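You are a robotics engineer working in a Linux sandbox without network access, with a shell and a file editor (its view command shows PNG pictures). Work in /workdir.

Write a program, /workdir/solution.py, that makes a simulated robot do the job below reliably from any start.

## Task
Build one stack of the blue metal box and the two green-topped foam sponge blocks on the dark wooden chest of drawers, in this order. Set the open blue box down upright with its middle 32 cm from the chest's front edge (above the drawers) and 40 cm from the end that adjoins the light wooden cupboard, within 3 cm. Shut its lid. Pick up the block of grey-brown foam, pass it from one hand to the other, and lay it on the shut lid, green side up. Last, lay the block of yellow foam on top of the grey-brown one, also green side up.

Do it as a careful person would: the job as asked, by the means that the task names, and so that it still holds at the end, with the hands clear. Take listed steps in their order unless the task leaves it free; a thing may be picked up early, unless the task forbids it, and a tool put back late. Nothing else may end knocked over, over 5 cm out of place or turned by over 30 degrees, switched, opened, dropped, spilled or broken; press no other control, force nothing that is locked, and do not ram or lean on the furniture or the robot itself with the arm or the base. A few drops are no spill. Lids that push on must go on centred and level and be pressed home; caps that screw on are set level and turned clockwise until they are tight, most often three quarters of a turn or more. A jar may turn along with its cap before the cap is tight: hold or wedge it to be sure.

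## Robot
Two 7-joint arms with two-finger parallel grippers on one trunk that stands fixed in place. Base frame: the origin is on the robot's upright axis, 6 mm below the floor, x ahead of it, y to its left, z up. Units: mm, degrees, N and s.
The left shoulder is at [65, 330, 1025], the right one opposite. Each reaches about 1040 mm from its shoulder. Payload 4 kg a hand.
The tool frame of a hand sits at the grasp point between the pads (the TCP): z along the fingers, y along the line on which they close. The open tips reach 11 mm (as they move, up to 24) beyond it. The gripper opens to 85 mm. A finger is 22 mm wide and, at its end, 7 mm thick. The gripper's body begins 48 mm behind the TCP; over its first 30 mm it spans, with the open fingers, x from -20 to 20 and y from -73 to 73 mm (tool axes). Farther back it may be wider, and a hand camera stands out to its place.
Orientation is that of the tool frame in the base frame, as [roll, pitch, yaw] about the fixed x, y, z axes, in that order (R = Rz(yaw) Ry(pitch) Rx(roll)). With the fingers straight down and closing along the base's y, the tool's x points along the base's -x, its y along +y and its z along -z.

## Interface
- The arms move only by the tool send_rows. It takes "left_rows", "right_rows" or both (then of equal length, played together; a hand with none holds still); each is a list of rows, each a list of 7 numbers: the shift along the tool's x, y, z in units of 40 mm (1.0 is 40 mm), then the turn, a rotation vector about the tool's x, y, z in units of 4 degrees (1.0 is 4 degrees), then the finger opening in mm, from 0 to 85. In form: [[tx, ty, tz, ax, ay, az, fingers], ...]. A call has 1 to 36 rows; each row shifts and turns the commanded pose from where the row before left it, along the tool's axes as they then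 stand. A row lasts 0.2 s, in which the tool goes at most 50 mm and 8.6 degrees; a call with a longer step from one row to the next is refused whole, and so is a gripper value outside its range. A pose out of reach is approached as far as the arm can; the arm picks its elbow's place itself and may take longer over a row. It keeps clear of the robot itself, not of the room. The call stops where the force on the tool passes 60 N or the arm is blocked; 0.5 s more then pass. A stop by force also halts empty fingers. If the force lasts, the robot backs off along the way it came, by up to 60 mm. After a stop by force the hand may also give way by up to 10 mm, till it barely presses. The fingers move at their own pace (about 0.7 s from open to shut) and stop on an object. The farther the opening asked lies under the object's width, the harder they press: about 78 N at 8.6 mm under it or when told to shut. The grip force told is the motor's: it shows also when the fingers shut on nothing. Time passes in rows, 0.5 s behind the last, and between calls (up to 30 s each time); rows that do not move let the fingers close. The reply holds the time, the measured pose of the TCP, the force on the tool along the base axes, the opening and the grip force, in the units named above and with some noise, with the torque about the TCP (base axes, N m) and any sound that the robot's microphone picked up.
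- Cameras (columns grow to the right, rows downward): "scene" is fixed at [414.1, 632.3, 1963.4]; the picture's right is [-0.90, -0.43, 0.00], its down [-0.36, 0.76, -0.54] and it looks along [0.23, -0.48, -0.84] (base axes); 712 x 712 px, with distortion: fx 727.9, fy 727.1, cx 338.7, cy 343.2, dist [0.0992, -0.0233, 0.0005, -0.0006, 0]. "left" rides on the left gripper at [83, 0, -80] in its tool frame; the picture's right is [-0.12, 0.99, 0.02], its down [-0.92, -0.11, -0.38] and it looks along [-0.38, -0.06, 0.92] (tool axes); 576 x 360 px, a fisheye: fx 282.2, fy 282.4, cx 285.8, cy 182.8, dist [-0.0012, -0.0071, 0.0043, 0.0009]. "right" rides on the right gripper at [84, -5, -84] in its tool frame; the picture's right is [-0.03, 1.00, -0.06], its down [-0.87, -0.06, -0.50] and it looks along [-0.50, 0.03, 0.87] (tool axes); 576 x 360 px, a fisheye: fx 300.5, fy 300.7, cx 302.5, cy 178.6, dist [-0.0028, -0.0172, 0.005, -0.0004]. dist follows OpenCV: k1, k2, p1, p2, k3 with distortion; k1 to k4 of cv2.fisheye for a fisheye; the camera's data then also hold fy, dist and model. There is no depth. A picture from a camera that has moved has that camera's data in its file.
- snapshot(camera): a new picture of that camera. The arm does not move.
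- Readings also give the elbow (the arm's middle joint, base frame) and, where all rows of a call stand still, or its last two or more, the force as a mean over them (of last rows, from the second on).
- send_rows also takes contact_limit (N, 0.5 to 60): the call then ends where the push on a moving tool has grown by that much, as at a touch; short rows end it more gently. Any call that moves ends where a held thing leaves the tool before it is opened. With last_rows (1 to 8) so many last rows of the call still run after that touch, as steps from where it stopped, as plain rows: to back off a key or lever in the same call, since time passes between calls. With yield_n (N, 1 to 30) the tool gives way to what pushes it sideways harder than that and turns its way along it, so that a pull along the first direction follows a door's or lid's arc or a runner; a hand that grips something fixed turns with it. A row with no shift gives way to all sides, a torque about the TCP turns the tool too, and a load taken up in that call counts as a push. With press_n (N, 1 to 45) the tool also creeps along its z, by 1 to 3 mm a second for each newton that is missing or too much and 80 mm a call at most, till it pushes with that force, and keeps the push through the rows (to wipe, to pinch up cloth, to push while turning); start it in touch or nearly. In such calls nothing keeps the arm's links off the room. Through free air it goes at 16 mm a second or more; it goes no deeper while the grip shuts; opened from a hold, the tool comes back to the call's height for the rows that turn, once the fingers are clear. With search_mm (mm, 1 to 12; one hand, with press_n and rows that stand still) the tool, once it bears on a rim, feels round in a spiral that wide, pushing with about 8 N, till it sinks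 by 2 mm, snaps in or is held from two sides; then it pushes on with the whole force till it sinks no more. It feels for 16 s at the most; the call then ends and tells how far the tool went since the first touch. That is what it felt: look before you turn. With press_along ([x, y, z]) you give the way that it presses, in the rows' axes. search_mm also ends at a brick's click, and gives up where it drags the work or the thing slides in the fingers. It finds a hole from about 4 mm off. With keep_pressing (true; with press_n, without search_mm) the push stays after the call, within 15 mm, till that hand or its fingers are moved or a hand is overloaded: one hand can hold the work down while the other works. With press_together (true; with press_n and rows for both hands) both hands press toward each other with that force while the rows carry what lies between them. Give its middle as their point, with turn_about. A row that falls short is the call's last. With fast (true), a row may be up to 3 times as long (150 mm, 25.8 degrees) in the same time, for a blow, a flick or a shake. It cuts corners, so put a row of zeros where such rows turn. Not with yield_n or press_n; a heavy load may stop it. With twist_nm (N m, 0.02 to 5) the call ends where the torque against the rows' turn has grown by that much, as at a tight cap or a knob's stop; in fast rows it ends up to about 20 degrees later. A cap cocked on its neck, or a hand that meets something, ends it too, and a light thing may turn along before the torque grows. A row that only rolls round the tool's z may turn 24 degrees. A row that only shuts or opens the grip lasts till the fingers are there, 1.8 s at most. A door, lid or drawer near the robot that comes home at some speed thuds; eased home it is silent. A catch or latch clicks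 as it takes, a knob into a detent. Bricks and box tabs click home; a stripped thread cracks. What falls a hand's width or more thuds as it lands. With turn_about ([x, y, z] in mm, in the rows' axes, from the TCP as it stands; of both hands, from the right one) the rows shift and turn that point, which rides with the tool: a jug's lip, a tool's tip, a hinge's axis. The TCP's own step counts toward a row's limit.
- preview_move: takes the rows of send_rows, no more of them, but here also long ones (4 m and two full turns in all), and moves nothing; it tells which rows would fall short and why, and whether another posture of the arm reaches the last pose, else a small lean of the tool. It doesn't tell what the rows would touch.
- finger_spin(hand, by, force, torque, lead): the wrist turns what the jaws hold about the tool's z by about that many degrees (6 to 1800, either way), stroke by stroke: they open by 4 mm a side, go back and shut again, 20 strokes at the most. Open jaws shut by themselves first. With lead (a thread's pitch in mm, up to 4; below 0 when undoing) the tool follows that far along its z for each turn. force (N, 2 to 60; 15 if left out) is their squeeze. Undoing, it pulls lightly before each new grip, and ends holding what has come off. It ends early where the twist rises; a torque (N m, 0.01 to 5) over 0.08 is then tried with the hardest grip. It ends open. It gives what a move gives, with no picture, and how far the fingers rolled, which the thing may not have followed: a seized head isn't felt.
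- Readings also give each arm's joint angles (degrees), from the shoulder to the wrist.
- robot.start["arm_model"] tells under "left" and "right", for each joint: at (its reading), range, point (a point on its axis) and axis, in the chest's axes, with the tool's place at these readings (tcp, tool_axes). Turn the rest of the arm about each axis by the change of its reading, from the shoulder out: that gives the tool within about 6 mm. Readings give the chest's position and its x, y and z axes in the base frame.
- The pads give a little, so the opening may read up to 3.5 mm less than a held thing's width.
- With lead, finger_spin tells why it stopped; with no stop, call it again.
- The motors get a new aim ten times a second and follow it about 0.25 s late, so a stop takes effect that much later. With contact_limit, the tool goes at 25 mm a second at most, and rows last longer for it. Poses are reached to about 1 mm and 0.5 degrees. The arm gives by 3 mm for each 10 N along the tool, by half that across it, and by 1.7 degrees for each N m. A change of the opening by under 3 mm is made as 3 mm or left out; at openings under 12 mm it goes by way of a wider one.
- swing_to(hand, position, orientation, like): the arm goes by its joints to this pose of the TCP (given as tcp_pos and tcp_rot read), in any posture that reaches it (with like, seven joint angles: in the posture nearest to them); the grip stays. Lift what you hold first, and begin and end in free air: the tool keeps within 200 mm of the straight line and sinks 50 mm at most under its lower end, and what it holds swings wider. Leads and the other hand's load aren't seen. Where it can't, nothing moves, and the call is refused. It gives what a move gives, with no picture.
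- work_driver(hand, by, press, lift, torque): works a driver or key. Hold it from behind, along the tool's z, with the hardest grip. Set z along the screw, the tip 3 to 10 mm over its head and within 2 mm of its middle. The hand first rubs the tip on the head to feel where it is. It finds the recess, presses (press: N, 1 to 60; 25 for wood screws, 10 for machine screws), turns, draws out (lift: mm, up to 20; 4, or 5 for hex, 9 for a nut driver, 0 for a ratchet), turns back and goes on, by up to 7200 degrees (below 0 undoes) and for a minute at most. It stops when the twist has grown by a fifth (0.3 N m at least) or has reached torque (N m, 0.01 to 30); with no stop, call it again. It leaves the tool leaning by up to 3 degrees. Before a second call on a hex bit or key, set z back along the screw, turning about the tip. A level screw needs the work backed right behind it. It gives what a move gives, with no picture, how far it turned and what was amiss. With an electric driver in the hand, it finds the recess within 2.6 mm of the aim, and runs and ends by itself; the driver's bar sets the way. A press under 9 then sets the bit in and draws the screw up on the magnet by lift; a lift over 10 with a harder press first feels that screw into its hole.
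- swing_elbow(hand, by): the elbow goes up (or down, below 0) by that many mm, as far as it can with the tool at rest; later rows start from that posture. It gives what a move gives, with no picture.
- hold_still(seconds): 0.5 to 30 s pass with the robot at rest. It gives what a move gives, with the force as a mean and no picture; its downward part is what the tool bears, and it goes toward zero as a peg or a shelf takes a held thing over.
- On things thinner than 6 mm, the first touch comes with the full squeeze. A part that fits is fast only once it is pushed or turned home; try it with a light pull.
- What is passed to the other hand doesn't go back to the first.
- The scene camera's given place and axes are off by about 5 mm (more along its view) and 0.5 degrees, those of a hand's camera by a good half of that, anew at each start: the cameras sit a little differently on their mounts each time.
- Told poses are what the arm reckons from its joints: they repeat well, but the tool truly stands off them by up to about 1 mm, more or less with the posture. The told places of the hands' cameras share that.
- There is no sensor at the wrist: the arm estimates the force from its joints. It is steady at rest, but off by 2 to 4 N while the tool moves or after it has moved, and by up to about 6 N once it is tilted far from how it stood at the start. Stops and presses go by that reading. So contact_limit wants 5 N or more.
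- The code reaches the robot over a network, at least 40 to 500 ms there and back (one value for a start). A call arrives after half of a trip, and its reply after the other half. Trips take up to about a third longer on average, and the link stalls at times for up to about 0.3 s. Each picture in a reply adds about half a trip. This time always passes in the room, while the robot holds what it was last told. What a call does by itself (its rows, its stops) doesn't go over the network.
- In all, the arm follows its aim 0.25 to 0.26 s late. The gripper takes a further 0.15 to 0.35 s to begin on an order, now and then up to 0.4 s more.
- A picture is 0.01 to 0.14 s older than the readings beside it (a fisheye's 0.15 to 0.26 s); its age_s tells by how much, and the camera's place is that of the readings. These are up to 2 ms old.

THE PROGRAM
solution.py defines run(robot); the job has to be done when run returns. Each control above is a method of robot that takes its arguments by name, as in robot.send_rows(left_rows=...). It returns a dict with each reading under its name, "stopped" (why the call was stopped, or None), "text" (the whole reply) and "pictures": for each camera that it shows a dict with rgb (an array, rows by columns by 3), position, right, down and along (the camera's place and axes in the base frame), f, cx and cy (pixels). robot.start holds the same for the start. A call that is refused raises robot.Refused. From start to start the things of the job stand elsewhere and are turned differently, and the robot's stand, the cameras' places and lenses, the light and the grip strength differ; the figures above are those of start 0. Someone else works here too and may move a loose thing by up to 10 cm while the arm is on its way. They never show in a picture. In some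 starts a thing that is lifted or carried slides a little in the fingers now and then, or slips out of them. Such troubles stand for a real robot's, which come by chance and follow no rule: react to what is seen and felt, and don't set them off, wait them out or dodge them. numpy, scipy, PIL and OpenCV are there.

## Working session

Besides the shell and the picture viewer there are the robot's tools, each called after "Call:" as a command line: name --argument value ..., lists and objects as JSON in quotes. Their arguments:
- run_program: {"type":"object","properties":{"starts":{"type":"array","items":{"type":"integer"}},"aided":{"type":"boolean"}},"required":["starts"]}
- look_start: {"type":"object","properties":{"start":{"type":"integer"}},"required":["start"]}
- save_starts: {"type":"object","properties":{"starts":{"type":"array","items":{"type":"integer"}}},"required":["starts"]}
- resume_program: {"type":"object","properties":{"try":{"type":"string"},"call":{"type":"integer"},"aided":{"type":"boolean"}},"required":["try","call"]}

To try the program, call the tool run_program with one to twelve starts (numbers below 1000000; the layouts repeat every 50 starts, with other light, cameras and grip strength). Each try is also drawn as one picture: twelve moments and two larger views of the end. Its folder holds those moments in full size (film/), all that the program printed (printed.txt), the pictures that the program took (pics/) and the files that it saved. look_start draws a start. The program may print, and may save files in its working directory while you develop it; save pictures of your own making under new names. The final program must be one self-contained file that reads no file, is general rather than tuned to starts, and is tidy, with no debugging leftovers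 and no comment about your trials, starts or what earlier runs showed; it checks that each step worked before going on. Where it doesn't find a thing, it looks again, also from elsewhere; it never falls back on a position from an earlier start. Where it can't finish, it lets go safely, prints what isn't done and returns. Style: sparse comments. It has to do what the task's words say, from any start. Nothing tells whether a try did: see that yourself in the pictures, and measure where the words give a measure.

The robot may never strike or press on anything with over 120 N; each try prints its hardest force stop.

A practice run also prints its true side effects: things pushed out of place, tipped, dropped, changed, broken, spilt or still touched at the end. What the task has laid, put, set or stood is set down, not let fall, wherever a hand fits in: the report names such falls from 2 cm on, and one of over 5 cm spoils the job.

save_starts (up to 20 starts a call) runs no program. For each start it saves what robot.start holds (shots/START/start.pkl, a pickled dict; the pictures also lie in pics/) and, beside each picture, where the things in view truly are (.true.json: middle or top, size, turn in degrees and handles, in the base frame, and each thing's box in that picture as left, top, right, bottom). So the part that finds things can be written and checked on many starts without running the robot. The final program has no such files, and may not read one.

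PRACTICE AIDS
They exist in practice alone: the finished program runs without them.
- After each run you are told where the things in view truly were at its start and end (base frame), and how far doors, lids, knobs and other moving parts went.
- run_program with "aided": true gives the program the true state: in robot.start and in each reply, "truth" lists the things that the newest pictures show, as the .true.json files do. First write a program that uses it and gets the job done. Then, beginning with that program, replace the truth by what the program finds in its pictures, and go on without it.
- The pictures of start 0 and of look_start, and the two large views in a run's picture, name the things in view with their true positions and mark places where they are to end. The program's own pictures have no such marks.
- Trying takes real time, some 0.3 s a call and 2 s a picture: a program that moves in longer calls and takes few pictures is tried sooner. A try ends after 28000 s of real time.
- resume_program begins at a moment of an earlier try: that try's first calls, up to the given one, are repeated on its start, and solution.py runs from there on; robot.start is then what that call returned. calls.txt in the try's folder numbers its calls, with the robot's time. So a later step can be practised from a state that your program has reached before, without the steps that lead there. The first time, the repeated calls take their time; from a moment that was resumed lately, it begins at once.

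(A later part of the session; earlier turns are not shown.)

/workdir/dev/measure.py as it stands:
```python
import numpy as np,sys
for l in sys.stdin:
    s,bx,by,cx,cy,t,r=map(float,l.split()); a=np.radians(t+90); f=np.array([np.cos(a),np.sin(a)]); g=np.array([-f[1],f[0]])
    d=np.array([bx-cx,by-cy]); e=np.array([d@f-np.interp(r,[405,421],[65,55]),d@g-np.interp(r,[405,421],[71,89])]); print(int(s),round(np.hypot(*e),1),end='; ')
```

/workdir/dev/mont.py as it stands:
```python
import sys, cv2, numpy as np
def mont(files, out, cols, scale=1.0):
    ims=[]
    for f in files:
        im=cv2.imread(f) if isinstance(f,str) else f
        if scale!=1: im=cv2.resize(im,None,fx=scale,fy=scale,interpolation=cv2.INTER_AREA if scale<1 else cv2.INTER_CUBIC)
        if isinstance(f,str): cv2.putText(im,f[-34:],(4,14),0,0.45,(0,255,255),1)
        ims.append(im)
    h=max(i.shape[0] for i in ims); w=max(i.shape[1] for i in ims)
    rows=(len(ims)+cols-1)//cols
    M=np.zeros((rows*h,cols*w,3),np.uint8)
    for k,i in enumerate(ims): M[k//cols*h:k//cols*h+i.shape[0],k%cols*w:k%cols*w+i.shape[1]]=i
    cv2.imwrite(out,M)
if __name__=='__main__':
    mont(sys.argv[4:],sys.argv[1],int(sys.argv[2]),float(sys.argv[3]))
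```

```bash
cd /workdir && cmp solution.py dev/good_037.py && python3 dev/measure.py <<'E'
786200 811 66 762 -33 -84 421
699984 832 -128 763 -206 -95 413
716606 894 0 841 -92 -84 413
114874 874 20 824 -65 -83 413
841940 868 8 814 -75 -85 413
176580 852 -147 787 -239 -91 420
396423 864 -34 809 -122 -86 413
421957 844 36 792 -55 -84 413
295010 894 1 835 -84 -85 413
503153 902 52 848 -40 -83 413
857265 896 -55 835 -142 -89 413
664229 848 -95 779 -173 -94 413
939651 837 -60 778 -143 -87 413
681283 831 -113 758 -180 -93 405
959691 817 -97 759 -180 -91 420
511094 821 -114 752 -197 -96 419
858322 837 -38 783 -130 -89 421
277047 839 -7 782 -94 -86 413
701766 827 0 771 -85 -87 413
584739 845 44 787 -43 -86 413
440112 848 -140 783 -223 -94 413
260893 882 -121 813 -205 -93 413
E
echo; for s in 037_start295010 038_start857265 038_start511094; do awk '{printf "%s", substr($4,1,2)=="sn"?"P":substr($4,1,2)=="sw"?"w":substr($4,1,2)=="pr"?"?":substr($4,1,2)=="ho"?" ":"."}' runs/$s/calls.txt; echo; done
cd dev && python3 - <<'E'
import glob,cv2,numpy as np
from mont import mont
ims=[]
for d in sorted(glob.glob('/workdir/runs/03[78]_*')):
    im=cv2.imread(sorted(glob.glob(d+'/pics/*right.png'))[-1]); L=np.log(im+8.)
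    m=((L[...,0]-L[...,2]>0.45)&(L[...,0]-L[...,1]>0.25)).astype(np.uint8); n,_,st,c=cv2.connectedComponentsWithStats(m); x,y=c[1+st[1:,4].argmax()]
    t=cv2.resize(cv2.getRectSubPix(im,(130,110),(float(x),float(y)-8)),None,fx=1.5,fy=1.5); cv2.putText(t,d.split('start')[1],(2,12),0,0.4,(0,0,255),1); ims.append(t)
mont(ims,'ends_final.png',6)
E
```

```text
786200 6.0; 699984 4.2; 716606 6.4; 114874 1.7; 841940 2.3; 176580 9.4; 396423 4.1; 421957 5.2; 295010 6.2; 503153 6.7; 857265 6.4; 664229 4.3; 939651 3.3; 681283 4.4; 959691 4.0; 511094 4.8; 858322 2.1; 277047 4.1; 701766 2.0; 584739 4.8; 440112 7.4; 260893 8.7; 
ww. PP. PP. PP......ww?. PP.........ww. PP P.w?. PP...........w. PP Pw?. P.....w?. PP......w. P....w. PP Pw?. P.... P....w. PPw?. P.... P....w. PP
ww. PP. PP. PP......ww?. PP.........ww. PP.w?. PP...........w. PPw?. P.....w?. PP......w. P....w. PPw?. P.... P....w. PPw?. P.... P....w. PP
ww. PP. PP. PP......ww?. PP.........ww. PP.w?. PP...........w. PPw?. P.... P....w. PPw?. P.....w?. PP......w. P....w. PPw?. P.... P....w. PP
```

View /workdir/dev/ends_final.png

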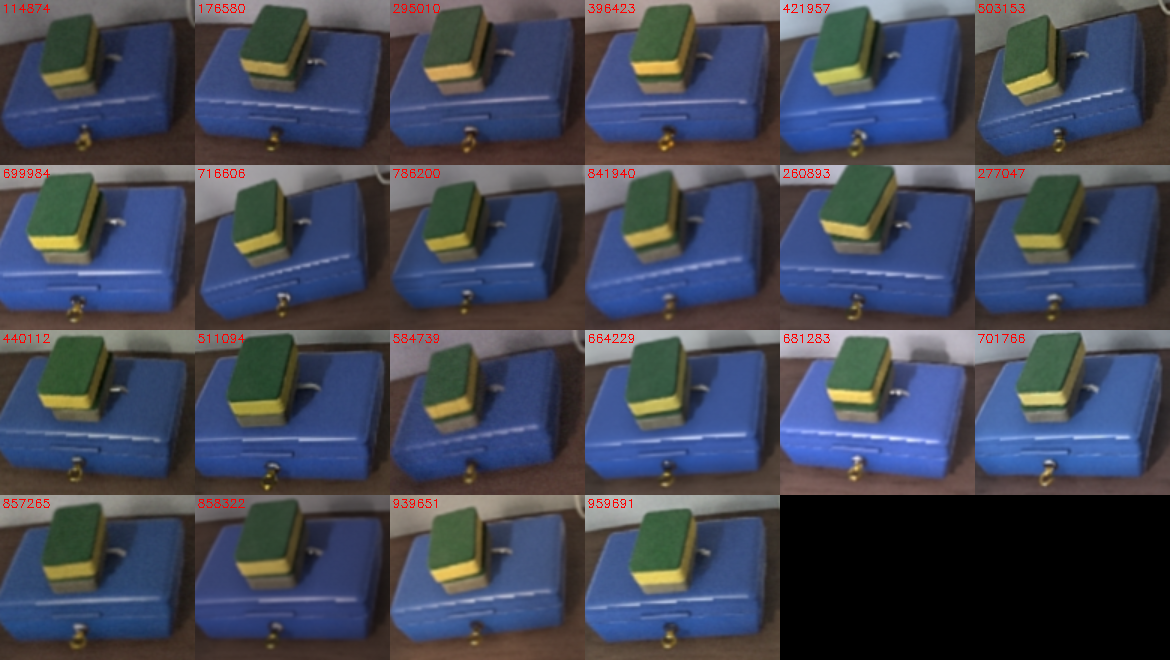

